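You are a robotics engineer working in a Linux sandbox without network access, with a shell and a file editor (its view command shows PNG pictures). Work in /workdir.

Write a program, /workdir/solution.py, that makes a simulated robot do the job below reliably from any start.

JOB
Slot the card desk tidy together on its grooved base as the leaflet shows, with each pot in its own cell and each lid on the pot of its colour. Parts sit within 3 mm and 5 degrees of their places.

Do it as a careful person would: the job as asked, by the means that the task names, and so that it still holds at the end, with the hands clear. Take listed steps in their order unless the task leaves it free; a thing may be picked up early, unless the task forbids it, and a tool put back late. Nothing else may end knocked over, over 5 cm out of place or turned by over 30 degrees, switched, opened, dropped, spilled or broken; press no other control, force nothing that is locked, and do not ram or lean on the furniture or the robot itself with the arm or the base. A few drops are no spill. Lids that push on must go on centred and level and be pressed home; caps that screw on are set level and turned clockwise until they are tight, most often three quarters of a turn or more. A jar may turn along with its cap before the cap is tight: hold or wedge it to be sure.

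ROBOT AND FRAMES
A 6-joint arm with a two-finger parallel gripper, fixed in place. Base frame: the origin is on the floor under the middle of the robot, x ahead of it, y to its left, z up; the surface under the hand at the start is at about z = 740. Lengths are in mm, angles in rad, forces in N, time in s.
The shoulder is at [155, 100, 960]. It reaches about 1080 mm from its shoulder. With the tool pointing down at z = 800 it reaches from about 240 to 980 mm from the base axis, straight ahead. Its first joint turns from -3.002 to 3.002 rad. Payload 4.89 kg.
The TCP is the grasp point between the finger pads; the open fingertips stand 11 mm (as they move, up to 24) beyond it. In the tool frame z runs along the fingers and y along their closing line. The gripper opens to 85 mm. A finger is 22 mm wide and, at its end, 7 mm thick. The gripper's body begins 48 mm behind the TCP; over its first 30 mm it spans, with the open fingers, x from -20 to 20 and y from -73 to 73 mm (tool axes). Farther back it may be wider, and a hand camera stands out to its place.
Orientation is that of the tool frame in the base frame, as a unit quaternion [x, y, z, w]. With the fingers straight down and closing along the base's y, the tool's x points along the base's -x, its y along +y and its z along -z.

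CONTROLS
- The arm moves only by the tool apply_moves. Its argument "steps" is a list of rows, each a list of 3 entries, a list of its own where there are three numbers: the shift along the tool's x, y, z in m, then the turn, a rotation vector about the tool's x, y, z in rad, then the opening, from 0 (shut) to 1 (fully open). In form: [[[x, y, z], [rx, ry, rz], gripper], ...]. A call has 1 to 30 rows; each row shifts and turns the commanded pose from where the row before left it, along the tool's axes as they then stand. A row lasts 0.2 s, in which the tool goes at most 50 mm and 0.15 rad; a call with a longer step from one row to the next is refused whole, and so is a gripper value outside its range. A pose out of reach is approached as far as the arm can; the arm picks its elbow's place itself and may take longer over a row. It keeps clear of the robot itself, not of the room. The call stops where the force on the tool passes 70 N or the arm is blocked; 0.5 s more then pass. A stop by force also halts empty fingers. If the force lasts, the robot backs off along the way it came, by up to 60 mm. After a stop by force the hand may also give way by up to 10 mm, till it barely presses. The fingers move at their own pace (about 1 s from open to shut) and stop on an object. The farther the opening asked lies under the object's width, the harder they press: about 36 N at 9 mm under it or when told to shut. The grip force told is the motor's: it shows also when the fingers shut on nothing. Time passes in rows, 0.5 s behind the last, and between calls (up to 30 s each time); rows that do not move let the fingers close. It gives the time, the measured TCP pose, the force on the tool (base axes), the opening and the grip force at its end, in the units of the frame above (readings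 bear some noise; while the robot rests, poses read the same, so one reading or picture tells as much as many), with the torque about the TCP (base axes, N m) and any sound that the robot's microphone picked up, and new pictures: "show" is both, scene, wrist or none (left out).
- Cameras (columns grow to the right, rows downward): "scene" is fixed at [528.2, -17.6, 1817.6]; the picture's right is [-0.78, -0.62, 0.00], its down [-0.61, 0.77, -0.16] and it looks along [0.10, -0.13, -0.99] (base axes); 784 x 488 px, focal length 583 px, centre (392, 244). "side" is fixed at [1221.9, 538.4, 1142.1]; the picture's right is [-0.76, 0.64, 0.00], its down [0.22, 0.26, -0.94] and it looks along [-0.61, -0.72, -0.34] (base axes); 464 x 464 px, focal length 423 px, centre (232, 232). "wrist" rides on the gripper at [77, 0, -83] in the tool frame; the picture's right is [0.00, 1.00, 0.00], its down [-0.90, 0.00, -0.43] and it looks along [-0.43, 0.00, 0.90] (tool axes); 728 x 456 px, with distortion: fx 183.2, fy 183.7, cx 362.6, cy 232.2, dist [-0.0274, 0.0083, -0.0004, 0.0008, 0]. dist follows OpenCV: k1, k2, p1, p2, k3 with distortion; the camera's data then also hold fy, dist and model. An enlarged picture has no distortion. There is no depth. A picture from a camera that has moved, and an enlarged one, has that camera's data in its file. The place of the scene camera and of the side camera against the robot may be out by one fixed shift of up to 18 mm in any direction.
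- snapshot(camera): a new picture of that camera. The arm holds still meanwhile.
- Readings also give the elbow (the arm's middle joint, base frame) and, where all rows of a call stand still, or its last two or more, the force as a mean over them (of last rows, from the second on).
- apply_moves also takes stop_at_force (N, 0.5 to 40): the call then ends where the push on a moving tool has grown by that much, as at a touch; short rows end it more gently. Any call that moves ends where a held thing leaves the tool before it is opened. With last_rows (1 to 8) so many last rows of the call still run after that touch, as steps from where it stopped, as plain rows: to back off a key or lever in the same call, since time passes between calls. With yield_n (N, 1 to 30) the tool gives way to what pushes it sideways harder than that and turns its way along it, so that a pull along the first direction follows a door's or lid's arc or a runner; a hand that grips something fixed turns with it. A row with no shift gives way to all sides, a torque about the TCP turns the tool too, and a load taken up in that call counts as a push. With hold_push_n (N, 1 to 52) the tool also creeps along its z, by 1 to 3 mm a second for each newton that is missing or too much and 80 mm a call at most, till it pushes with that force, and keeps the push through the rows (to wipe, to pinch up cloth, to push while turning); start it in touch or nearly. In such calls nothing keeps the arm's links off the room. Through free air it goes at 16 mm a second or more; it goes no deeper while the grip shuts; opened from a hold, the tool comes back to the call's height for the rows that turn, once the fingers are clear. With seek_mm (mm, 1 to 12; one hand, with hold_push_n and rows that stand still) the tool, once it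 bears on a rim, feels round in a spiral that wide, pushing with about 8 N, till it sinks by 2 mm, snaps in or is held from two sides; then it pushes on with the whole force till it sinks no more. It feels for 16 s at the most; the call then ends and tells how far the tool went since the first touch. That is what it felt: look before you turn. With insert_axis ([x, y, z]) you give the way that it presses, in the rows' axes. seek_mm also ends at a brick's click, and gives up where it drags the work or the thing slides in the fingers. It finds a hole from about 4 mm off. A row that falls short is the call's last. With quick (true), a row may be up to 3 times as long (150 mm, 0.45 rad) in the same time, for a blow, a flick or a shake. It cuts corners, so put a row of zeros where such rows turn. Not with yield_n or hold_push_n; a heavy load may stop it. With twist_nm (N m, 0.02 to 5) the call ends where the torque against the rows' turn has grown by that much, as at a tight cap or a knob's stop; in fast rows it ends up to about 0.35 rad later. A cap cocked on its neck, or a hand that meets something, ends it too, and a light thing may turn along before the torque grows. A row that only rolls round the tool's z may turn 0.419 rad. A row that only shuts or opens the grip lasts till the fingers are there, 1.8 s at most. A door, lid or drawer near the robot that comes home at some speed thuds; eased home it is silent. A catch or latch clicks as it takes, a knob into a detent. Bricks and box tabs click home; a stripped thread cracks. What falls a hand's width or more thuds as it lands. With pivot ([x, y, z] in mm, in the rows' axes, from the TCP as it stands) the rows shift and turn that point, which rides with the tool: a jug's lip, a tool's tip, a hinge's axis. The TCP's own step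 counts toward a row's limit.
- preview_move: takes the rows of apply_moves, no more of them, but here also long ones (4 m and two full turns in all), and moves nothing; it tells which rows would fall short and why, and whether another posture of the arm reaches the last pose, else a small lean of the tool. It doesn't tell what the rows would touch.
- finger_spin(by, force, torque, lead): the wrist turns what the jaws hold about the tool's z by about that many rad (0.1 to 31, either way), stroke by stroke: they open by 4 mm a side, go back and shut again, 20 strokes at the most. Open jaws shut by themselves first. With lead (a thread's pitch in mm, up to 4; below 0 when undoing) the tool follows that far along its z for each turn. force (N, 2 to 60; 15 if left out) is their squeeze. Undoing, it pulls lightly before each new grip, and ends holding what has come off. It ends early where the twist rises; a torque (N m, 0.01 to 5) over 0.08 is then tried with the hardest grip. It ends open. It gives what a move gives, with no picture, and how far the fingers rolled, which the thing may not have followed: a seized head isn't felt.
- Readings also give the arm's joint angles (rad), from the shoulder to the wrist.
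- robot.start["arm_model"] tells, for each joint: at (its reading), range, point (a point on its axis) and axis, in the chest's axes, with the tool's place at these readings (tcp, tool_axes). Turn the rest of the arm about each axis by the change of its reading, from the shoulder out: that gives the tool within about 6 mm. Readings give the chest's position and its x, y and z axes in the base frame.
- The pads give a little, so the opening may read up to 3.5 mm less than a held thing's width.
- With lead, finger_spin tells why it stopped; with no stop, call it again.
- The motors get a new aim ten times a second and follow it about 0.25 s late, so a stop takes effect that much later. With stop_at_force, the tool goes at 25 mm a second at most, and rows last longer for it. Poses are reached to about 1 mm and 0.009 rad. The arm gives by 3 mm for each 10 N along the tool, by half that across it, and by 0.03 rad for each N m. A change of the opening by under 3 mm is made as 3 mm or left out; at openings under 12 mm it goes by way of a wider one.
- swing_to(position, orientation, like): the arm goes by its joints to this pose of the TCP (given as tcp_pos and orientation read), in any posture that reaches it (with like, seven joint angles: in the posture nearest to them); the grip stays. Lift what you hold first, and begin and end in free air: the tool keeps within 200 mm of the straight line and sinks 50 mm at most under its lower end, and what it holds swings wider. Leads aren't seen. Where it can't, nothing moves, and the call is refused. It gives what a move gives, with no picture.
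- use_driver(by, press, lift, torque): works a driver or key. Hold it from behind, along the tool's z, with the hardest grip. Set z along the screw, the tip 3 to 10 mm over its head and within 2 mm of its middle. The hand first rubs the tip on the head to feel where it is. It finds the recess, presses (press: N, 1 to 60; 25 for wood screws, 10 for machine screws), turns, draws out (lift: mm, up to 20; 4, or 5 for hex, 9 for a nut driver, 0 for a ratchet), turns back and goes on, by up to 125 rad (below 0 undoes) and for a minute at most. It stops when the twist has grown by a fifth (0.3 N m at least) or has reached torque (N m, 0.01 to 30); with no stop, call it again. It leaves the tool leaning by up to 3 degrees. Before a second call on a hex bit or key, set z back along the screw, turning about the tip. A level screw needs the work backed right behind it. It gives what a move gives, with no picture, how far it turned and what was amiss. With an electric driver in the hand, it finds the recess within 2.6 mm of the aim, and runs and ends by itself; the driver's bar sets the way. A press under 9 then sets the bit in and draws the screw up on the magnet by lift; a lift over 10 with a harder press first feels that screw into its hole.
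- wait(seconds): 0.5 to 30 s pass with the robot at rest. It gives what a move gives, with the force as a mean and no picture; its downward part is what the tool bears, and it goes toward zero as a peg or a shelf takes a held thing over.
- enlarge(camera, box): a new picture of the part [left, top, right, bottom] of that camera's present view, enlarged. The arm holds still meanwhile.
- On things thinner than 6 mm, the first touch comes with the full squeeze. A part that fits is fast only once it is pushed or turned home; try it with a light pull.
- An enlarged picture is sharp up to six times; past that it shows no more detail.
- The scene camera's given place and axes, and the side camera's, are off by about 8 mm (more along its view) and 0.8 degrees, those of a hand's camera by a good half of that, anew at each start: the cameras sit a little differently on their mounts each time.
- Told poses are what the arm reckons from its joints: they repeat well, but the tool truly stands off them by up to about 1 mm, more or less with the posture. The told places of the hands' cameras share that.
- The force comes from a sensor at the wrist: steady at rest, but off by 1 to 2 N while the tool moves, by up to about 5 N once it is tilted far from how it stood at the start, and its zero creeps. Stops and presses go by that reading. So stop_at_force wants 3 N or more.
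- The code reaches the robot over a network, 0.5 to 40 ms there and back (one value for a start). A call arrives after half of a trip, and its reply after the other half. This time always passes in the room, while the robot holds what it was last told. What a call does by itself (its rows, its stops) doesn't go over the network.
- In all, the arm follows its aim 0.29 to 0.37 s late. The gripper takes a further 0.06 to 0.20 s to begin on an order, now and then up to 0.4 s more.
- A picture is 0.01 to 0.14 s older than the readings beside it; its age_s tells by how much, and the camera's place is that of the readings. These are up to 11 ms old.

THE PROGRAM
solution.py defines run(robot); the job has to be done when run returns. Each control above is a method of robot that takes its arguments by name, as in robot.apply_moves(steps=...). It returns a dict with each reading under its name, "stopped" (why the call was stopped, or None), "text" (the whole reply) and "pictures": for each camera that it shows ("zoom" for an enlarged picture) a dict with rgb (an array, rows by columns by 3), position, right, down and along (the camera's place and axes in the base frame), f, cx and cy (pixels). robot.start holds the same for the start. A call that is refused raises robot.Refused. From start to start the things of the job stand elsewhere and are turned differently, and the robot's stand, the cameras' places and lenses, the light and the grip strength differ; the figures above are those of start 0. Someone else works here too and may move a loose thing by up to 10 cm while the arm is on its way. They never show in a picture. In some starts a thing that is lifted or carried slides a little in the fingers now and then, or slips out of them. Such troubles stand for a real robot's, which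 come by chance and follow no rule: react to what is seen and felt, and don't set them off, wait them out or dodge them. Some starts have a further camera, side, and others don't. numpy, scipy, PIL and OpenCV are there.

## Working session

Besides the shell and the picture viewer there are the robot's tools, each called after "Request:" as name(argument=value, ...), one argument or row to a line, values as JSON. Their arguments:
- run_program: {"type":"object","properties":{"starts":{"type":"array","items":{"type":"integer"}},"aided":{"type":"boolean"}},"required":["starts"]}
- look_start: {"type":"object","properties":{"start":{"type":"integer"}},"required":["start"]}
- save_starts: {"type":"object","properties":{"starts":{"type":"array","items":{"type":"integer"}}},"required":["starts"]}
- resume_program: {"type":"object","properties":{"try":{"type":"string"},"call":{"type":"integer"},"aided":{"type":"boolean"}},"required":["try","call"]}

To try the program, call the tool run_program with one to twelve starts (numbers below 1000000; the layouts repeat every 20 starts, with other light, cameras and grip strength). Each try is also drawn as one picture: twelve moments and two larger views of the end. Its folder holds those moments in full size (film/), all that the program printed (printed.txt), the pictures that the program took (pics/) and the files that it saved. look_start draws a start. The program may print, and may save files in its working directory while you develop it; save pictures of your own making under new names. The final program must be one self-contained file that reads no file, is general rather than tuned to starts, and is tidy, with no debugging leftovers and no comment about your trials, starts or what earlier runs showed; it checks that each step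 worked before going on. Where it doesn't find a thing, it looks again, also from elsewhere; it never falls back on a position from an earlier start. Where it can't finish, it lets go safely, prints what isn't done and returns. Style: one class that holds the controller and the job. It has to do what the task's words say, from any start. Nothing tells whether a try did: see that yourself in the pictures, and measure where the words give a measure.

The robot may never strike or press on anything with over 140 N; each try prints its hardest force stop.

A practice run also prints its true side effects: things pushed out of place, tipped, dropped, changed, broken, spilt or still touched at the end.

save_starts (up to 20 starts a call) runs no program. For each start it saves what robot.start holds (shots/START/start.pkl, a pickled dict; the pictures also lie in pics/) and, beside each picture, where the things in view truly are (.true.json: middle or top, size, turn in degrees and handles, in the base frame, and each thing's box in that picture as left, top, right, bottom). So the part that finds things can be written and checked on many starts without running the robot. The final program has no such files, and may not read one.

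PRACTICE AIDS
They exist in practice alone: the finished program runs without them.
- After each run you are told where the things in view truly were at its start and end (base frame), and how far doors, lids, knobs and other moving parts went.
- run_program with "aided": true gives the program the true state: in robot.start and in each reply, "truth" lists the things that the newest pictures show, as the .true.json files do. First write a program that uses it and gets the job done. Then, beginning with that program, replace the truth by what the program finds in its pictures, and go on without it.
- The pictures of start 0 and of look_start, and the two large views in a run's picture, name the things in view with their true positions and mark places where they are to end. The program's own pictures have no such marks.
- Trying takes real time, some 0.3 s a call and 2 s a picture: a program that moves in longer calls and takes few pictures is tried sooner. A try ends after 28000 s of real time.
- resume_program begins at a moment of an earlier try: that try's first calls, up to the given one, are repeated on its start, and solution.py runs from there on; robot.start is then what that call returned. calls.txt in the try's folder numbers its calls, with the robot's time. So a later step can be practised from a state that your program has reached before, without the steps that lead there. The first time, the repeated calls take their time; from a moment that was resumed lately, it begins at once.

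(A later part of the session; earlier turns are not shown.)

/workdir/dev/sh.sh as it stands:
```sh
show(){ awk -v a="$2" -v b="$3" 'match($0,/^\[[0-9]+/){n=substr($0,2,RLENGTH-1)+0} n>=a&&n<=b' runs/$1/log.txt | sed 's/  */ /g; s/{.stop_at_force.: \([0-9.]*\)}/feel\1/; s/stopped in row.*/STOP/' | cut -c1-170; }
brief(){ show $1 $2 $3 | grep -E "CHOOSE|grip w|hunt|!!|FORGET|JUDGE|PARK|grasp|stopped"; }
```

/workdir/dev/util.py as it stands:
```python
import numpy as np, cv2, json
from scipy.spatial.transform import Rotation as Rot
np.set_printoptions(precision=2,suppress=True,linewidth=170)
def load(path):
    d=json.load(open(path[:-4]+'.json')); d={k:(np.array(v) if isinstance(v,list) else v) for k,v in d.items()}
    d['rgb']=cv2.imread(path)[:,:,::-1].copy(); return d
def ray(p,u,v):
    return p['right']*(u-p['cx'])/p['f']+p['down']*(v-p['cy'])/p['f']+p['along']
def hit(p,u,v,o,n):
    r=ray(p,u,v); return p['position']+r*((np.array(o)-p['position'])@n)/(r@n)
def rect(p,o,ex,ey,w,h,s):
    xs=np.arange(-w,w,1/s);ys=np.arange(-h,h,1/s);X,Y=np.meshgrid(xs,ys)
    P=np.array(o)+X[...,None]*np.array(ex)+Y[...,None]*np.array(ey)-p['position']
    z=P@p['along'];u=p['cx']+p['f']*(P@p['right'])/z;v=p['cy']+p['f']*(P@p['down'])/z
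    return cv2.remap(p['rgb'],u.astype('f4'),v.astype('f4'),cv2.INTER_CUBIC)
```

```bash
cd /workdir && sed -n 331,650p dev/src/e_job.py; cat dev/debug.py; cat dev/resume.py; cat dev/show.py
```

```text
            part.pose, part.sure = found.pose, True

    def locate(self, part):
        """Finds a part that is not known to be where it was."""
        guesses = [self.base @ part.place] * bool(self.setbacks)
        if part.pose is not None:
            guesses.insert(0, part.pose)
            self.forget(part)
        for spot in self.haunts(part):
            with suppress(Setback):
                self.search(part, spot, guesses)
            if part.sure:
                return
        raise Setback("it is not in sight")

    def take_stock(self):
        """Finds the pots and lids, so that the hand can keep clear of them."""
        for part in self.parts:
            if not part.sure:
                with suppress(Setback):
                    self.locate(part)

    # ------------------------------------------------------------ choosing a hold

    def effort(self, tools, gaps, part):
        """How awkward it is to bring the hand to each of the tool poses and away; infinite where it can't be done."""
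        obstacles = self.things(part) + [TABLE] + self.leaflet_boxes()
        room = np.where(tools[:, 2, 2] < -0.44, 25.0, 0.0)
        for back, up in ((0, 0), (STANDOFF, 0), (STANDOFF, 75), (0, 115), (15, 0), (30, 0), (0, 20), (0, 55)):
            stage = raised(backed(tools, back), up)
            room[~posture(self.arm, stage).reached] = 0
            for gap in np.unique(gaps):
                left = (room > 1) & (gaps == gap)
                room[left] = np.minimum(room[left], self.room(stage[left], hand_boxes(gap), obstacles))
        cost = np.maximum(5 - room, 0) + np.maximum(25 - clearance(tools, HOUSING, self.leaflet_boxes()), 0) / 5
        cost += 2 * (1 + tools[:, 2, 2]) + np.maximum(np.abs(posture(self.arm, tools).roll) - 2.7, 0) * 10
        return np.where(room > 1, cost + self.setbacks * self.rng.uniform(0, 0.7, len(tools)), np.inf)

    def pickings(self, part, where, grips):
        """For each grip, the cost of taking the part from a pose."""
        return self.effort(where @ column(grips, "pose"), column(grips, "gap"), part) + column(grips, "cost")

    def placings(self, part, grips):
        """For each of the part's turns and each grip, the cost of seating it."""
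        return np.array([self.effort(self.base @ part.place @ turn @ column(grips, "pose"), column(grips, "gap"), part)
                         for turn in part.form.turns])

    def choose_rest(self, part, grip):
        """Where to set down a part that is held by grip so as to get a better hold, and what that costs."""
        form = part.form
        goals = self.rack @ column(form.rests, "pose")
        cost = self.effort(goals @ grip.pose, grip.gap, part) + column(form.rests, "cost")
        cost[clearance(goals, [form.bounds], self.things(part, rack=False) + self.leaflet_boxes()) < 15] = np.inf
        likely = np.argsort(cost + self.rng.uniform(0, 2, len(cost)))[:8]
        if np.isinf(cost[likely[0]]):
            return None, np.inf
        seating = self.placings(part, form.grips).min(0)
        totals = [cost[k] + min((self.pickings(part, goals[k], form.grips) + seating).min(), 30) for k in likely]
        return form.rests[likely[np.argmin(totals)]], min(totals)

    def choose_grip(self, part):
        """The best grip: one with which the part can be seated, or else set down for a better one."""
        grips = part.form.grips
        taking = self.pickings(part, part.pose, grips)
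        cost = taking + self.placings(part, grips).min(0)
        for k in np.argsort(taking)[:np.isfinite(taking).sum()]:
            if cost.min() < taking[k] + 12:
                break
            cost[k] = min(cost[k], taking[k] + 6 + self.choose_rest(part, grips[k])[1])
        if np.isinf(cost.min()):
            raise Setback("there is no way to take hold of it")
        return grips[cost.argmin()]

    # ------------------------------------------------------------ picking up

    def pick(self, part):
        grip = self.choose_grip(part)
        part.sure = False
        self.travel(backed(part.pose @ grip.pose, STANDOFF), grip.gap)
        if not self.measure(part, self.closeup(centre(part))):
            raise Setback("it is no longer where it was")
        tool = part.pose @ grip.pose
        if apart(backed(tool, STANDOFF), self.tool)[0] > 8:
            raise Setback("it has shifted")
        part.sure = False
        self.go(backed(tool, STANDOFF - 5))
        try:
            self.grasp(tool, grip)
        except Setback:
            self.set_gap(grip.gap)
            self.go(backed(self.tool, STANDOFF), 10.0)
            raise
        # The pads square the part up between them.
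        askew = twist(inverse(tool) @ self.tool) * (1, 0, 1, 0, 1, grip.round)
        self.held = Record(part=part, grip=grip, pose=inverse(nudged(grip.pose, askew)), tries=0)
        part.pose = None
        self.go(raised(self.tool, 15), 5.0)

    def grasp(self, tool, grip):
        """Brings the open fingers to the tool pose and shuts them on the part."""
        if self.feel(tool, 6) and apart(self.tool, tool)[0] > 2.5:
            raise Setback("the fingers met something")
        self.settle((0, 0, 0), tool[:3, 3], np.eye(3), 1.0)
        if grip.deeper:
            growth = fingertip(grip.width) - fingertip(grip.gap)
            self.feel(backed(tool, -grip.deeper - growth), 4, 1.0)
            self.go(backed(self.tool, growth + 0.5))
        self.set_gap(grip.squeeze)
        if not self.gripping or abs(self.gap - grip.width) > 0.6 * min(grip.width, 6):
            raise Setback("the fingers missed it")

    def unhand(self):
        """Notes that the held part is on its own from here on."""
        part, part.pose, self.held = self.held.part, self.tool @ self.held.pose, None
        return part

    def release(self):
        gap = self.held.grip.gap
        self.unhand()
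        self.set_gap(gap)
        self.go(backed(self.tool, STANDOFF), 10.0)
        self.go(raised(self.tool, 40))

    # ------------------------------------------------------------ putting down

    def check_hold(self, view):
        """Measures how the part sits in the fingers. A pinched wall shows the camera its edge only."""
        held, form = self.held, self.held.part.form
        model, spin = joined([(held.pose, form.model)]), 0.03 if held.grip.round else 0.005
        if form.thin and held.grip.width == CARD:
            found = fit([view], model, self.tool, (0.1, 0.5, 0.1, 0.005, 0.0005, 0.004))
        else:
            found = refit([view], model, self.tool, (0.4, 0.5, 0.4, 0.005, 0.008, spin), (3, 0.6, 3, 0.02, 0.07, 0.03))
        held.pose = inverse(self.tool) @ found.pose @ held.pose

    def hover(self, goal, height):
        """Carries the part to above a goal and gives a view of both."""
        self.travel(raised(goal, height + HOVER) @ inverse(self.held.pose))
        view = self.closeup(goal[:3, 3] + UP * (height + HOVER))
        self.check_hold(view)
        view.screens += placed(self.tool @ self.held.pose, self.held.part.form.model.boxes)
        return view

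    def socket(self, part, view):
        """The part's place, as the things that it goes into are seen to stand."""
        kinds = {"long wall": (), "short wall": ("long wall",), "pot": ("long wall", "short wall"), "lid": ("pot",)}
        mates = [other for other in self.parts if other.seated and other.form.kind in kinds[part.form.kind]
                 and (part.form is not LID or other.colour == part.colour)]
        back = inverse(part.place)
        model = joined([(back @ other.place, other.form.model) for other in mates] or [(back, BASE)])
        found = fit([view], model, self.base @ part.place, (2, 2, 0.5, 0.003, 0.003, 0.02),
                    self.things(*mates, base=bool(mates)))
        if found.support < 0.4:
            raise Setback("its place is not seen clearly")
        return found.pose

    def tap(self, tool, point, ways, seat):
        """Lowers a point of the held part as far as the tool pose has it, with small side steps till it sinks in."""
        def height():
            return (apply(self.tool, point) - apply(tool, point))[2]

        highest = 0.0
        for step in TAPS:
            aim = shifted(tool, ways @ (step * seat.stride))
            self.go(raised(aim, height()), 10.0)
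            if self.feel(raised(aim, seat.entry + 4), 6, 5.0):
                self.go(raised(self.tool, 4))
            self.settle(point, apply(aim, point), ways * (seat.stride > 0), 0.25 * seat.stride[1])
            self.feel(raised(self.tool, -height() - 5), seat.press, 2.5)
            if height() < max(seat.caught, highest - 0.7 * seat.entry):
                return
            highest = max(highest, height())
            self.go(raised(self.tool, max(14, seat.entry + 6 - height())), 8.0)
        raise Setback("it does not go in")

    def push_in(self, goal):
        """Lowers a short wall, a pot or a lid straight into its place."""
        self.tap(goal @ inverse(self.held.pose), self.held.pose[:3, 3], goal[:3, :2], self.held.part.form.seat)

    def tip_in(self, goal, butt):
        """Sets a wall into a slit with one corner first; with butt, that corner is drawn to the slit's end."""
        tool, across = goal @ inverse(self.held.pose), goal[:3, 1]
        along = np.cross(across, UP)
        along *= np.sign(along @ (apply(tool, (20, 0, 0)) - apply(goal, self.held.part.form.bounds[0][:3, 3]))) or 1
        hull = apply(goal, self.held.part.form.hull * (1, 0, 1))
        corner = hull[(hull @ (along - UP)).argmax()]
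        point, inset = apply(inverse(tool), corner), 5.0 * butt
        tilted = pose(corner - inset * along, np.cross(UP, along) * np.radians(6)) @ pose(-corner) @ tool
        self.tap(tilted, point, np.column_stack([along, across]), SLIT)
        self.go(raised(self.tool, 3))
        if butt:
            self.feel(shifted(self.tool, along * (2.5 + (corner - apply(self.tool, point)) @ along)), 3, 1.0)
        self.go(pose(apply(self.tool, point), tool[:3, :3]) @ pose(-point), 4.0)
        self.feel(raised(self.tool, -8), 6, 2.0)

    def put(self, part, turn):
        """Seats the held part and looks at the result."""
        view = self.hover(self.base @ part.place @ turn, part.form.seat.entry)
        goal = self.socket(part, view) @ turn
        self.held.tries += 1
        if part.form is LONG_WALL:
            self.tip_in(goal, butt=True)
        else:
            self.push_in(goal)
        self.release()
        part.pose = goal
        view = self.look(centre(part), 95)
        self.track_base(view, self.base)
        if not self.measure(part, view, np.array([1, 1, 0.2, 0.2, 0.2, 1])):
            raise Setback("it is not seen in its place")
        if not self.judge(part):
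            raise Setback(f"it sits {part.error:.1f} mm off its place")

    def park(self):
        """Sets the held part down on the rack."""
        part = self.held.part
        rest = self.choose_rest(part, replaced(self.held.grip, pose=inverse(self.held.pose)))[0]
        if rest is None:
            raise Setback("there is nowhere to set it down")
        view = self.hover(self.rack @ rest.pose, RAIL_HEIGHT)
        found = fit([view], RACK, self.rack, (1, 1, 0.3, 0.002, 0.002, 0.005), self.things(rack=False))
        goal = (found.pose if found.support > 0.5 else self.rack) @ rest.pose
        if rest.slotted:
            self.tip_in(goal, butt=False)
        else:
            self.go(raised(goal, HOVER) @ inverse(self.held.pose), 10.0)
            self.feel(raised(self.tool, -HOVER - RAIL_HEIGHT), 3, 2.5)
        self.release()

    def judge(self, part):
        """Notes and tells whether a measured part is in its place."""
        middle = part.form.bounds[0]
        part.error, angle = min((apart(self.base @ part.place @ turn @ middle, part.pose @ middle)
                                 for turn in part.form.turns), key=lambda error: error[1])
        part.seated = part.error < 2.5 + 0.3 * self.setbacks and angle < (0.04 if part.form is LONG_WALL else 0.075)
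        return part.seated

    # ------------------------------------------------------------ the whole job

    def persist(self, name, step):
        """Does a step until it works."""
        for self.setbacks in range(ATTEMPTS):
            try:
                return step()
            except (Setback, self.robot.Refused) as trouble:
                print(f"{name}: {trouble}")
        raise Setback(f"gave up on the {name}")

    def install(self, part):
        """Brings a part to its place from wherever it is, with new holds on the way if need be."""
        if self.setbacks and self.held:
            self.check_hold(self.closeup(apply(self.tool, self.held.pose[:3, 3])))
            self.find_base()
        if not self.held:
            if not part.sure:
                self.locate(part)
                if length(centre(part) - self.base[:3, 3]) < 200:
                    self.find_base()
            if self.judge(part):
                return
            self.pick(part)
        efforts = self.placings(part, [replaced(self.held.grip, pose=inverse(self.held.pose))])
        if np.isinf(efforts.min()) or self.held.tries >= 2:
            self.park()
            raise Setback("it needs another hold")
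        self.put(part, part.form.turns[efforts.argmin()])

    def review(self):
        """Looks over the finished tidy. A lid or an open pot that is not in its place is to be seated again."""
        self.setbacks = 0
        self.find_base()
        for part in self.parts:
            if part.form is LID or part.form.kind == "pot" and not self.twins(part):
                view = self.visit(centre(part), 95, subject=part)
                part.seated = self.measure(part, view, np.array([1, 1, 0.2, 0.2, 0.2, 1])) and self.judge(part)

    def finish(self):
        """Sets down what the hand still holds and takes the hand away."""
        with suppress(Setback, self.robot.Refused):
            if self.held:
                self.park()
        with suppress(Setback, self.robot.Refused):
            if self.held:
                self.feel(raised(self.tool, TABLE_Z - self.tool[2, 3]), 4, 5.0)
                self.release()
        with suppress(Setback, self.robot.Refused):
            if self.base is not None:
                self.travel(self.aside, FULL_GAP)

    def assemble(self):
        for part in self.parts:
            if not part.seated:
                self.persist(part.name, lambda: self.install(part))

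    def run(self):
        try:
            self.survey()
            self.persist("base", self.calibrate)
            self.persist("rack", self.find_walls)
            self.setbacks = 0
            self.take_stock()
            self.assemble()
            self.persist("last look", self.review)
            self.assemble()
        except (Setback, self.robot.Refused) as trouble:
            print(trouble)
        self.finish()
        missing = [part.name for part in self.parts if not part.seated or part.error > 3]
        print("Not in place: " + ", ".join(missing) if missing else "The desk tidy is complete.")


def run(robot):
    DeskTidy(robot).run()
import pickle, time, traceback, builtins
LOGFILE = open('log.txt', 'w')
def note(*a, flush=True):
    builtins.print(*a, file=LOGFILE, flush=True)
def print(*a):
    note('!!', *a); builtins.print(f'[{Spy.calls}]', *a)
np.set_printoptions(precision=2, suppress=True, linewidth=200)
DEG = np.array([1, 1, 1, 57.3, 57.3, 57.3])
_fit = fit
LOG, VIEWS = [], {}
def fit(views, model, guess, sigma, others=(), climbs=1):
    r = _fit(views, model, guess, sigma, others, climbs)
    import sys
    caller = sys._getframe(1).f_code.co_name
    if caller == 'refit': caller = sys._getframe(2).f_code.co_name
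    LOG.append(dict(caller=caller, views=[(getattr(v, 'n', -1), v.pose, v.gains, v.screens) for v in views], model=model,
                    guess=guess, sigma=sigma, others=list(others), climbs=climbs, pose=r.pose, support=r.support))
    if caller not in ('recognise', 'hunt'):
        note(f'      fit#{len(LOG) - 1} {caller} pic {[getattr(v, "n", -1) for v in views]} sup {r.support:.2f}/{r.asked}', twist(inverse(guess) @ r.pose) * DEG)
    return r
_recognise = recognise
def recognise(view, form, colour, outline, others):
    r = _recognise(view, form, colour, outline, others)
    note(f'      recognise pic {view.n} {colour} {form.kind} merit {r.merit:.2f} at', apply(r.pose, form.bounds[0][:3, 3]), f'tilt {np.degrees(np.arccos(r.pose[2, 2])):.0f}')
    return r

_hunt = hunt
def hunt(views, form, colour, *a):
    r = _hunt(views, form, colour, *a)
    if r.merit:
        k = max(i for i, e in enumerate(LOG) if e['pose'] is r.pose)
        note(f'      hunt#{k} pics {[v.n for v in views]} {colour} {form.kind} merit {r.merit:.2f} sup {r.support:.2f}/{r.asked} at', apply(r.pose, form.bounds[0][:3, 3]), 'up', r.pose[2, :3])
    else: note(f'      hunt pics {[v.n for v in views]} nothing')
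    return r

class Spy:
    clock = calls = 0
    def __init__(s, robot):
        s.robot, s.start, s.Refused, s.n, s.last = robot, robot.start, robot.Refused, 0, robot.start
    def __getattr__(s, name):
        def call(**k):
            s.n += 1; Spy.calls = s.n
            s.last = getattr(s.robot, name)(**k)
            s.clock = s.last.get('clock', s.clock)
            return s.last
        return call

class Debug(DeskTidy):
    goal = None
    def say(s, *a):
        note(f'[{s.robot.n} t{s.robot.clock:.0f} c{time.process_time():.0f}]', *a, flush=True)
    def move(s, poses, gap=None, **guard):
        try:
            return super().move(poses, gap, **guard)
        finally:
            r = s.robot.last
            if s.goal is not None and s.held:
                s.say('   ', {k: v for k, v in guard.items() if k != 'insert_axis'} or '', 'in goal', twist(inverse(s.goal) @ s.tool @ s.held.pose) * DEG,
                      'F', r['force'], 'gap', r['finger_gap'], (r['stopped'] or '')[:40])
            elif r['stopped']:
                s.say('    stopped', r['stopped'][:200], s.tool[:3, 3], 'F', r['force'], 'gap', r['finger_gap'])
    def look(s, middle, span, camera='wrist'):
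        v = super().look(middle, span, camera); v.n = s.robot.n; VIEWS[v.n] = (v.pose, v.gains, v.screens)
        return v
    def tip_in(s, goal, butt):
        s.goal = goal
        try: super().tip_in(goal, butt)
        finally: s.goal = None
    def push_in(s, goal):
        s.goal = goal
        try: super().push_in(goal)
        finally: s.goal = None
    def choose_grip(s, part):
        s.say('CHOOSE', part.name, 'at', centre(part), 'up', part.pose[2, :3], 'yaw', round(np.degrees(heading(part.pose))))
        g = super().choose_grip(part)
        s.say('  grip w', g.width, g.pose[:3, 3], 'z', g.pose[:3, 2], 'x', g.pose[:3, 0], 'tilt', round(np.degrees(np.arccos(-(part.pose @ g.pose)[2, 2]))))
        return g
    def grasp(s, tool, grip):
        try: super().grasp(tool, grip)
        finally: s.say('  grasp', twist(inverse(tool) @ s.tool) * DEG, 'gap', s.gap, s.robot.last['grip_force'], 'F', s.robot.last['force'])
    def check_hold(s, view):
        before = s.held.pose
        super().check_hold(view)
        s.say('  hold change (tool axes)', twist(s.held.pose @ inverse(before)) * DEG)
    def forget(s, part):
        super().forget(part)
        s.say('  FORGET', part.name, part.spot, s.robot.last['stopped'] or '', s.robot.last.get('sound', ''))
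    def park(s):
        s.say('PARK')
        super().park()
    def calibrate(s):
        super().calibrate()
        s.say('mount', twist(s.mounts['wrist']) * DEG, 'base', twist(s.base) * DEG, 'gains', s.gains)
    def judge(s, part):
        r = super().judge(part)
        if part.error < 25:
            m = part.form.bounds[0]
            e = min((twist(inverse(s.base @ part.place @ m) @ part.pose @ t @ m) for t in part.form.turns), key=lambda e: length(e[3:]))
            s.say('JUDGE', part.name, part.seated, e * DEG, 'base', twist(s.base)[[0, 1, 5]] * DEG[[0, 1, 5]])
        return r

JOB = Debug
def run(robot):
    t0 = time.time()
    job = JOB(Spy(robot))
    try:
        job.run()
    except Exception:
        traceback.print_exc(file=__import__('sys').stdout)
    job.say('END real', round(time.time() - t0), 'base', twist(job.base) * DEG if job.base is not None else None)
    plain = lambda x: {k: plain(v) for k, v in vars(x).items()} if isinstance(x, Record) else x
    pickle.dump(dict(log=[{k: plain(v) for k, v in e.items()} for e in LOG], views=VIEWS, mounts=job.mounts, gains=job.gains, base=job.base, rack=job.rack, leaflet=job.leaflet), open('log.pkl', 'wb'))
def restore(robot, run, start):
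    now = robot.start
    robot.start = pickle.load(open(f'/workdir/shots/{start}/start.pkl', 'rb'))
    s = Debug(Spy(robot)); s.read(now)
    d = pickle.load(open(f'/workdir/runs/{run}_start{start}/log.pkl', 'rb'))
    s.mounts, s.gains, s.base, s.rack, s.leaflet = (d[k] for k in ('mounts', 'gains', 'base', 'rack', 'leaflet'))
    return s
"""show.py RUN cols scale item...   item = fit number, or pN for the picture of call N"""
import sys,glob,pickle;sys.path[:0]=['/workdir/dev/src','/workdir/dev']
from e_job import *
from util import load
DEG=np.array([1,1,1,57.3,57.3,57.3])
class Run:
    def __init__(s,n):
        n,_,k=str(n).partition('_');s.dir=glob.glob(f'/workdir/runs/{int(n):03d}_start{k or "*"}')[0]
        try: s.d=pickle.load(open(s.dir+'/log.pkl','rb'));s.log=s.d['log']
        except FileNotFoundError: s.d=None
        calls=[int(l.split()[0]) for l in open(s.dir+'/calls.txt') if 'enlarge' in l]
        files=sorted(glob.glob(s.dir+'/pics/*zoom.png'),key=lambda f:int(f.split('/')[-1].split('_')[0]))
        s.files=dict(zip(calls[::-1],files[::-1]))
    def view(s,n):
        v=make_view(load(s.files[n]));v.n=n
        if s.d and 'views' in s.d and n in s.d['views']: v.pose,v.gains,v.screens=s.d['views'][n]
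        elif s.d:
            cam='scene' if v.told[2,3]>1400 else 'wrist';v.pose=v.told@s.d['mounts'][cam];v.gains=s.d['gains'][cam]
        return v
    def entry(s,k):
        e=Record(**s.log[k]);e.model=Record(**e.model);vs=[]
        for n,T,g,sc in e.views:
            v=s.view(n);v.pose,v.gains,v.screens=T,g,sc;vs.append(v)
        e.views=vs;return e
def image(v): return np.clip(255*(v.image/255)**0.75,0,255).astype('u1').copy()
def draw(im,v,model,T,others=(),col=(0,255,0)):
    ch=visible_edges(v,model,T,others,5000)
    for p in project(v,apply(T,model.points[ch])): cv2.circle(im,(int(p[0]*16),int(p[1]*16)),16,col,-1,cv2.LINE_AA,4)
    return im
def sheet(ims,cols,sc,out='/workdir/pics/a.png'):
    H=max(i.shape[0] for i,_ in ims);W=max(i.shape[1] for i,_ in ims);o=[]
    for i,t in ims:
        p=np.zeros((H,W,3),'u1');p[:i.shape[0],:i.shape[1]]=i
        p=cv2.resize(p,None,fx=sc,fy=sc,interpolation=cv2.INTER_AREA if sc<1 else cv2.INTER_CUBIC);cv2.putText(p,t,(3,14),0,0.45,(255,255,0),1);o.append(p)
    while len(o)%cols:o.append(o[0]*0)
    cv2.imwrite(out,np.vstack([np.hstack(o[k:k+cols]) for k in range(0,len(o),cols)])[:,:,::-1])
def zoom(R,k,sc=4,half=(85,75)):
    e=R.entry(k);v=e.views[-1];P=project(v,apply(e.pose,e.model.points[visible_edges(v,e.model,e.pose,e.others,5000)]))
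    c=((P.min(0)+P.max(0))/2).astype(int);x0,y0=np.maximum(c-half,0)
    im=cv2.resize(image(v)[y0:y0+2*half[1],x0:x0+2*half[0]],None,fx=sc,fy=sc,interpolation=cv2.INTER_CUBIC)
    for p in (P-(x0,y0)+0.5)*sc-0.5: cv2.circle(im,(int(p[0]*16),int(p[1]*16)),20,(0,255,255),-1,cv2.LINE_AA,4)
    return im,f'#{k} {e.support:.2f}'
if __name__=='__main__':
    R=Run(sys.argv[1]);ims=[]
    for a in sys.argv[4:]:
        if a[0]=='p': ims.append((image(R.view(int(a[1:]))),a))
        else:
            e=R.entry(int(a));v=e.views[-1];ims.append((draw(image(v),v,e.model,e.pose,e.others),f'#{a} {e.caller} p{v.n} {e.support:.2f}'))
    sheet(ims,int(sys.argv[2]),float(sys.argv[3]))
```

```bash
cd /workdir && . dev/sh.sh && cat runs/016_start6/printed.txt | head -60; brief 016_start6 100 420
```

```text
[53] back long wall: it slipped out of the fingers
[121] front long wall: it slipped out of the fingers
[139] front long wall: it slipped out of the fingers
[170] front long wall: it needs another hold
[216] front long wall: it sits 10.5 mm off its place
[226] front long wall: it slipped out of the fingers
[263] short wall 1: it is no longer where it was
[299] short wall 2: it is no longer where it was
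[333] short wall 3: it is no longer where it was
[362] short wall 3: it needs another hold
[394] short wall 4: it is no longer where it was
[412] short wall 4: it slipped out of the fingers
[490] teal pot: it slipped out of the fingers
[631] yellow lid: it sits 4.0 mm off its place
[706] blue lid: it sits 7.5 mm off its place
[743] The desk tidy is complete.
[112 t196 c28] JUDGE middle long wall True [-0.17 -0.06 -0.18 -0.03 0.03 0.12] base [ 780.8 -123.26 -130.67]
[112 t196 c28] CHOOSE front long wall at [1036.78 -15.54 775. ] up [0. 0. 1.] yaw -131
[112 t196 c30] grip w 3.0 [53.4 0. 42.04] z [-0.34 -0. -0.94] x [ 0.94 -0. -0.34] tilt 20
[119 t211 c31] grasp [-0.18 0.07 -0.01 0.32 -0.04 -0.23] gap 2.8 24.5 F [-0.1, 0.1, 1.1]
[121 t214 c31] FORGET front long wall [1037.41 -16.3 883.77] STOP
[121 t214 c31] stopped STOP
!! front long wall: it slipped out of the fingers
 hunt#87 pics [123, 125, 127, 129] grey long wall merit 0.89 sup 0.89/1119 at [1017.1 0.78 763.81] up [-0. -1. -0.]
[129 t226 c41] CHOOSE front long wall at [1017.1 0.78 763.81] up [-0. -1. -0.] yaw 49
[129 t226 c213] grip w 52.0 [-50.34 -23.29 26. ] z [0.5 0.87 0. ] x [-0.87 0.5 0. ] tilt 30
[135 t271 c213] stopped STOP
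[137 t273 c213] grasp [1.03 0.02 1.02 0.33 0.18 0.29] gap 52.0 16.9 F [0.2, 0.0, 0.1]
[138 t275 c213] PARK
[139 t283 c220] FORGET front long wall [1017.1 0.32 934.62] STOP
[139 t283 c220] stopped STOP
!! front long wall: it slipped out of the fingers
 hunt#108 pics [141, 143, 145, 147] grey long wall merit 0.90 sup 0.90/1109 at [1009.13 -7.83 763.77] up [-0. -1. -0.01]
[147 t298 c229] CHOOSE front long wall at [1009.13 -7.83 763.77] up [-0. -1. -0.01] yaw 48
[147 t298 c405] grip w 52.0 [-38.34 -23.29 26. ] z [0.5 0.87 0. ] x [-0.87 0.5 0. ] tilt 30
[155 t344 c405] grasp [-0.54 0.39 2.35 0.27 0.02 0.01] gap 52.0 16.6 F [0.8, 0.0, 0.6]
[156 t346 c406] PARK
!! front long wall: it needs another hold
[170 t376 c411] FORGET front long wall [1026.52 25.22 837.21] 
 hunt#126 pics [172, 174, 176, 178] grey long wall merit 0.25 sup 0.30/660 at [1181.43 155.8 751.26] up [-0.03 -0.83 0.56]
 hunt#145 pics [182, 184, 186, 189] grey long wall merit 0.67 sup 0.74/636 at [1046.07 -42.35 836.51] up [-1. -0.09 0. ]
[189 t423 c429] CHOOSE front long wall at [1046.07 -42.35 836.51] up [-1. -0.09 0. ] yaw 127
[189 t423 c432] grip w 3.0 [-54.96 0. 42.1 ] z [ 0.5 0. -0.87] x [-0.87 0. -0.5 ] tilt 60
[196 t445 c432] grasp [-0.04 -0.06 0.19 -0.06 0.24 -0.08] gap 2.8 24.7 F [-0.7, -0.3, 1.2]
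[216 t484 c433] JUDGE front long wall False [-8.68 0.34 5.96 -0.08 3. -0.14] base [ 780.33 -123.07 -130.71]
!! front long wall: it sits 10.5 mm off its place
[216 t484 c433] JUDGE front long wall False [-8.68 0.34 5.96 -0.08 3. -0.14] base [ 780.33 -123.07 -130.71]
[216 t484 c433] CHOOSE front long wall at [748.35 -84.11 779.96] up [0.05 0. 1. ] yaw 49
[216 t484 c436] grip w 3.0 [53.4 0. 42.04] z [-0.34 -0. -0.94] x [ 0.94 -0. -0.34] tilt 17
[224 t503 c436] grasp [ 0.3 0.31 -0.59 0.13 -0.25 -0.04] gap 2.8 24.6 F [-0.9, 0.9, 0.2]
[226 t506 c437] FORGET front long wall [749.65 -81.82 905.06] STOP
[226 t506 c437] stopped STOP
!! front long wall: it slipped out of the fingers
 hunt#164 pics [228, 230, 232, 234] grey long wall merit 0.92 sup 0.96/908 at [750.15 -82.2 779. ] up [ 0.06 -0.01 1. ]
[236 t527 c444] JUDGE front long wall False [-11. -0.62 5. 0.83 3.45 -0.02] base [ 781.2 -123.68 -130.93]
[236 t527 c444] CHOOSE front long wall at [750.15 -82.2 779. ] up [ 0.06 -0.01 1. ] yaw 49
[236 t527 c447] grip w 3.0 [-51.72 0. 41.65] z [ 0.17 0. -0.98] x [-0.98 0. -0.17] tilt 13
[242 t539 c447] grasp [-0.12 0.39 0.27 -0.01 0.04 -0.21] gap 2.8 24.8 F [-0.8, 0.1, 0.7]
[259 t570 c448] JUDGE front long wall True [ 0.12 0.43 -0.17 0.17 -0.09 0.34] base [ 780.64 -122.5 -131. ]
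[259 t570 c448] CHOOSE short wall 1 at [882.79 118.26 770. ] up [0. 0. 1.] yaw -131
[259 t570 c449] grip w 3.0 [25. 0. 40.93] z [ 0. -0. -1.] x [1. 0. 0.] tilt 0
!! short wall 1: it is no longer where it was
[263 t581 c449] FORGET short wall 1 [882.79 118.26 770. ] 
 hunt#192 pics [266, 268, 270, 273] grey short wall merit 0.85 sup 0.88/683 at [982.58 6.42 770.57] up [-0. -0.02 1. ]
[273 t599 c456] CHOOSE short wall 1 at [982.58 6.42 770.57] up [-0. -0.02 1. ] yaw 35
[273 t599 c457] grip w 3.0 [-26.72 0. 41.65] z [ 0.17 0. -0.98] x [-0.98 0. -0.17] tilt 10
[282 t622 c457] grasp [-0.51 0.38 -0.13 0.11 0.19 -0.04] gap 2.8 25.2 F [-0.5, 0.3, -0.7]
[295 t644 c458] JUDGE short wall 1 True [ 0.39 0.3 0.17 0.08 -0.03 0.18] base [ 781.22 -122.83 -131.02]
[295 t644 c458] CHOOSE short wall 2 at [908.45 95.96 770. ] up [0. 0. 1.] yaw -131
[295 t644 c459] grip w 3.0 [25. 0. 40.93] z [ 0. -0. -1.] x [1. 0. 0.] tilt 0
!! short wall 2: it is no longer where it was
[299 t653 c459] FORGET short wall 2 [908.45 95.96 770. ] 
 hunt#222 pics [302, 304, 307, 309] grey short wall merit 0.87 sup 0.92/568 at [924.4 90.42 769.91] up [-0. 0.02 1. ]
[309 t673 c466] CHOOSE short wall 2 at [924.4 90.42 769.91] up [-0. 0.02 1. ] yaw 35
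[309 t673 c467] grip w 3.0 [-32.61 0. 55.21] z [ 0.77 -0. -0.64] x [ 0.64 -0. 0.77] tilt 50
[315 t692 c468] grasp [-0.08 -0.26 0.1 -0.07 -0.47 0.23] gap 2.8 25.0 F [-0.6, -0.3, 0.4]
[329 t723 c469] JUDGE short wall 2 True [ 0.72 -0.13 0.21 -0.2 0.17 0.54] base [ 782.06 -122.68 -131.3 ]
[329 t723 c469] CHOOSE short wall 3 at [934.12 73.66 770. ] up [0. 0. 1.] yaw -131
[329 t723 c470] grip w 3.0 [25. 0. 40.93] z [ 0. -0. -1.] x [1. 0. 0.] tilt 0
!! short wall 3: it is no longer where it was
[333 t733 c470] FORGET short wall 3 [934.12 73.66 770. ] 
 hunt#246 pics [336, 338, 340, 342] grey short wall merit 0.82 sup 0.88/579 at [963.7 33.69 770.44] up [ 0. -0.06 1. ]
[342 t745 c476] CHOOSE short wall 3 at [963.7 33.69 770.44] up [ 0. -0.06 1. ] yaw 35
[342 t745 c481] grip w 3.0 [-55. 0. 40.93] z [ 0. 0. -1.] x [-1. 0. 0.] tilt 3
[348 t769 c482] grasp [ 0.59 0.36 -0.1 -0.21 0.07 0. ] gap 3.2 25.3 F [-0.7, 0.5, 0.3]
[349 t771 c482] PARK
!! short wall 3: it needs another hold
[362 t796 c487] FORGET short wall 3 [882.88 118.19 761.53] 
 hunt#262 pics [365, 367, 369, 371] grey short wall merit 0.86 sup 0.91/461 at [882.89 118.34 760.98] up [-0. -0. 1.]
[371 t811 c494] CHOOSE short wall 3 at [882.89 118.34 760.98] up [-0. -0. 1.] yaw 49
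[371 t811 c495] grip w 3.0 [25. 0. 49.93] z [ 0. -0. -1.] x [1. 0. 0.] tilt 0
[378 t830 c495] grasp [-0.23 -0.02 -0.12 0.2 -0.25 -0.06] gap 2.8 25.2 F [-0.2, -0.2, 0.2]
[391 t852 c495] JUDGE short wall 3 True [ 0.89 -0.02 0.06 -0.02 0.01 0.23] base [ 782.19 -123.39 -131.28]
[391 t852 c495] CHOOSE short wall 4 at [959.78 51.36 770. ] up [0. 0. 1.] yaw -131
[391 t852 c496] grip w 3.0 [25. 0. 40.93] z [ 0. -0. -1.] x [1. 0. 0.] tilt 0
!! short wall 4: it is no longer where it was
[394 t860 c497] FORGET short wall 4 [959.78 51.36 770. ] 
 hunt#297 pics [397, 399, 401, 403] grey short wall merit 0.79 sup 0.80/689 at [944.68 60.82 770.42] up [ 0. -0.02 1. ]
[403 t871 c502] CHOOSE short wall 4 at [944.68 60.82 770.42] up [ 0. -0.02 1. ] yaw 35
[403 t871 c503] grip w 3.0 [-25. 0. 40.93] z [ 0. 0. -1.] x [-1. 0. 0.] tilt 1
[409 t891 c503] grasp [ 0.15 0.4 -0.86 0.12 -0.05 -0.09] gap 2.8 25.3 F [-1.1, 0.5, 1.6]
[412 t895 c503] FORGET short wall 4 [877.49 -42.58 879.43] STOP
[412 t895 c503] stopped STOP
!! short wall 4: it slipped out of the fingers
 hunt#310 pics [414, 416, 418, 421] grey short wall merit 0.87 sup 0.90/711 at [927.38 27.1 776.98] up [ 0.11 -0.02 0.99]
```

```bash
cd /workdir && . dev/sh.sh && cat runs/016_start17/printed.txt | head -30; ls runs/016_start6 runs/016_start6/film
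```

```text
[244] teal pot: the fingers missed it
[271] teal pot: it needs another hold
[456] The desk tidy is complete.
runs/016_start6:
calls.txt
film
film.png
log.pkl
log.txt
pics
printed.txt
solution.py

runs/016_start6/film:
00_0s.png
01_42s.png
02_83s.png
03_130s.png
04_186s.png
05_298s.png
06_463s.png
07_644s.png
08_896s.png
09_1052s.png
10_1231s.png
11_1435s.png
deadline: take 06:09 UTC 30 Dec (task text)
```

```bash
cd /workdir && . dev/sh.sh && show 016_start6 155 200 | head -80; python3 dev/show.py 16_6 3 0.6 p123 p141 p160 p172 p174 p176 p182 p186 p189
```

```text
[155 t344 c405] grasp [-0.54 0.39 2.35 0.27 0.02 0.01] gap 52.0 16.6 F [0.8, 0.0, 0.6]
[156 t346 c406] PARK
 fit#117 check_hold pic [160] sup 0.92/244 [-0.33 -0.1 1.09 -0.24 0.19 0.02]
 fit#118 check_hold pic [160] sup 0.93/244 [-0.4 -0.16 1.25 -0.35 0.16 0.07]
[160 t361 c411] hold change (tool axes) [-0.33 -0.1 1.09 -0.24 0.19 0.02]
 fit#119 park pic [160] sup 0.90/81 [ 0.08 0.36 0. -0. 0. -0.03]
[161 t363 c411] in goal [-41.97 0.01 9.15 -0.13 6.19 0.19] F [-0.2, -0.1, -0.2] gap 52.0 
[162 t364 c411] feel6 in goal [-19.37 0.42 9.46 -0.13 6.19 0.19] F [0.1, 0.0, 0.9] gap 52.0 
[163 t365 c411] in goal [-19.07 -0.25 8.85 -0.13 6.19 0.19] F [0.1, -1.0, 0.9] gap 52.0 
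[164 t368 c411] feel4.0 in goal [-4.73 -0.32 8.96 -0.06 6.15 0.37] F [-0.5, -0.9, 0.1] gap 52.0 STOP
[165 t369 c411] in goal [-6.76 -0.66 9.3 -0.06 5.92 -0.25] F [-0.5, -1.2, 0.5] gap 52.0 
[166 t371 c411] in goal [-2.41 -0.99 0.61 0.23 0.03 0.09] F [-0.3, -1.7, 0.3] gap 52.0 
[167 t372 c411] feel6 in goal [-0.22 -0.73 0.85 0.28 0.03 0.37] F [-0.4, -0.6, 0.7] gap 52.0 STOP
!! front long wall: it needs another hold
[170 t376 c411] FORGET front long wall [1026.52 25.22 837.21] 
 hunt#126 pics [172, 174, 176, 178] grey long wall merit 0.25 sup 0.30/660 at [1181.43 155.8 751.26] up [-0.03 -0.83 0.56]
 hunt#145 pics [182, 184, 186, 189] grey long wall merit 0.67 sup 0.74/636 at [1046.07 -42.35 836.51] up [-1. -0.09 0. ]
[189 t423 c429] CHOOSE front long wall at [1046.07 -42.35 836.51] up [-1. -0.09 0. ] yaw 127
[189 t423 c432] grip w 3.0 [-54.96 0. 42.1 ] z [ 0.5 0. -0.87] x [-0.87 0. -0.5 ] tilt 60
 fit#152 measure pic [193] sup 0.99/115 [-0.05 -0.33 0.13 0.42 0.25 -0.03]
 fit#153 measure pic [193] sup 0.99/117 [-0.13 -0.34 0.08 0.42 0.32 -0.04]
[196 t445 c432] grasp [-0.04 -0.06 0.19 -0.06 0.24 -0.08] gap 2.8 24.7 F [-0.7, -0.3, 1.2]
 fit#154 check_hold pic [201] sup 0.58/55 [-0. -0.91 0. -0.17 -0. -0.14]
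```

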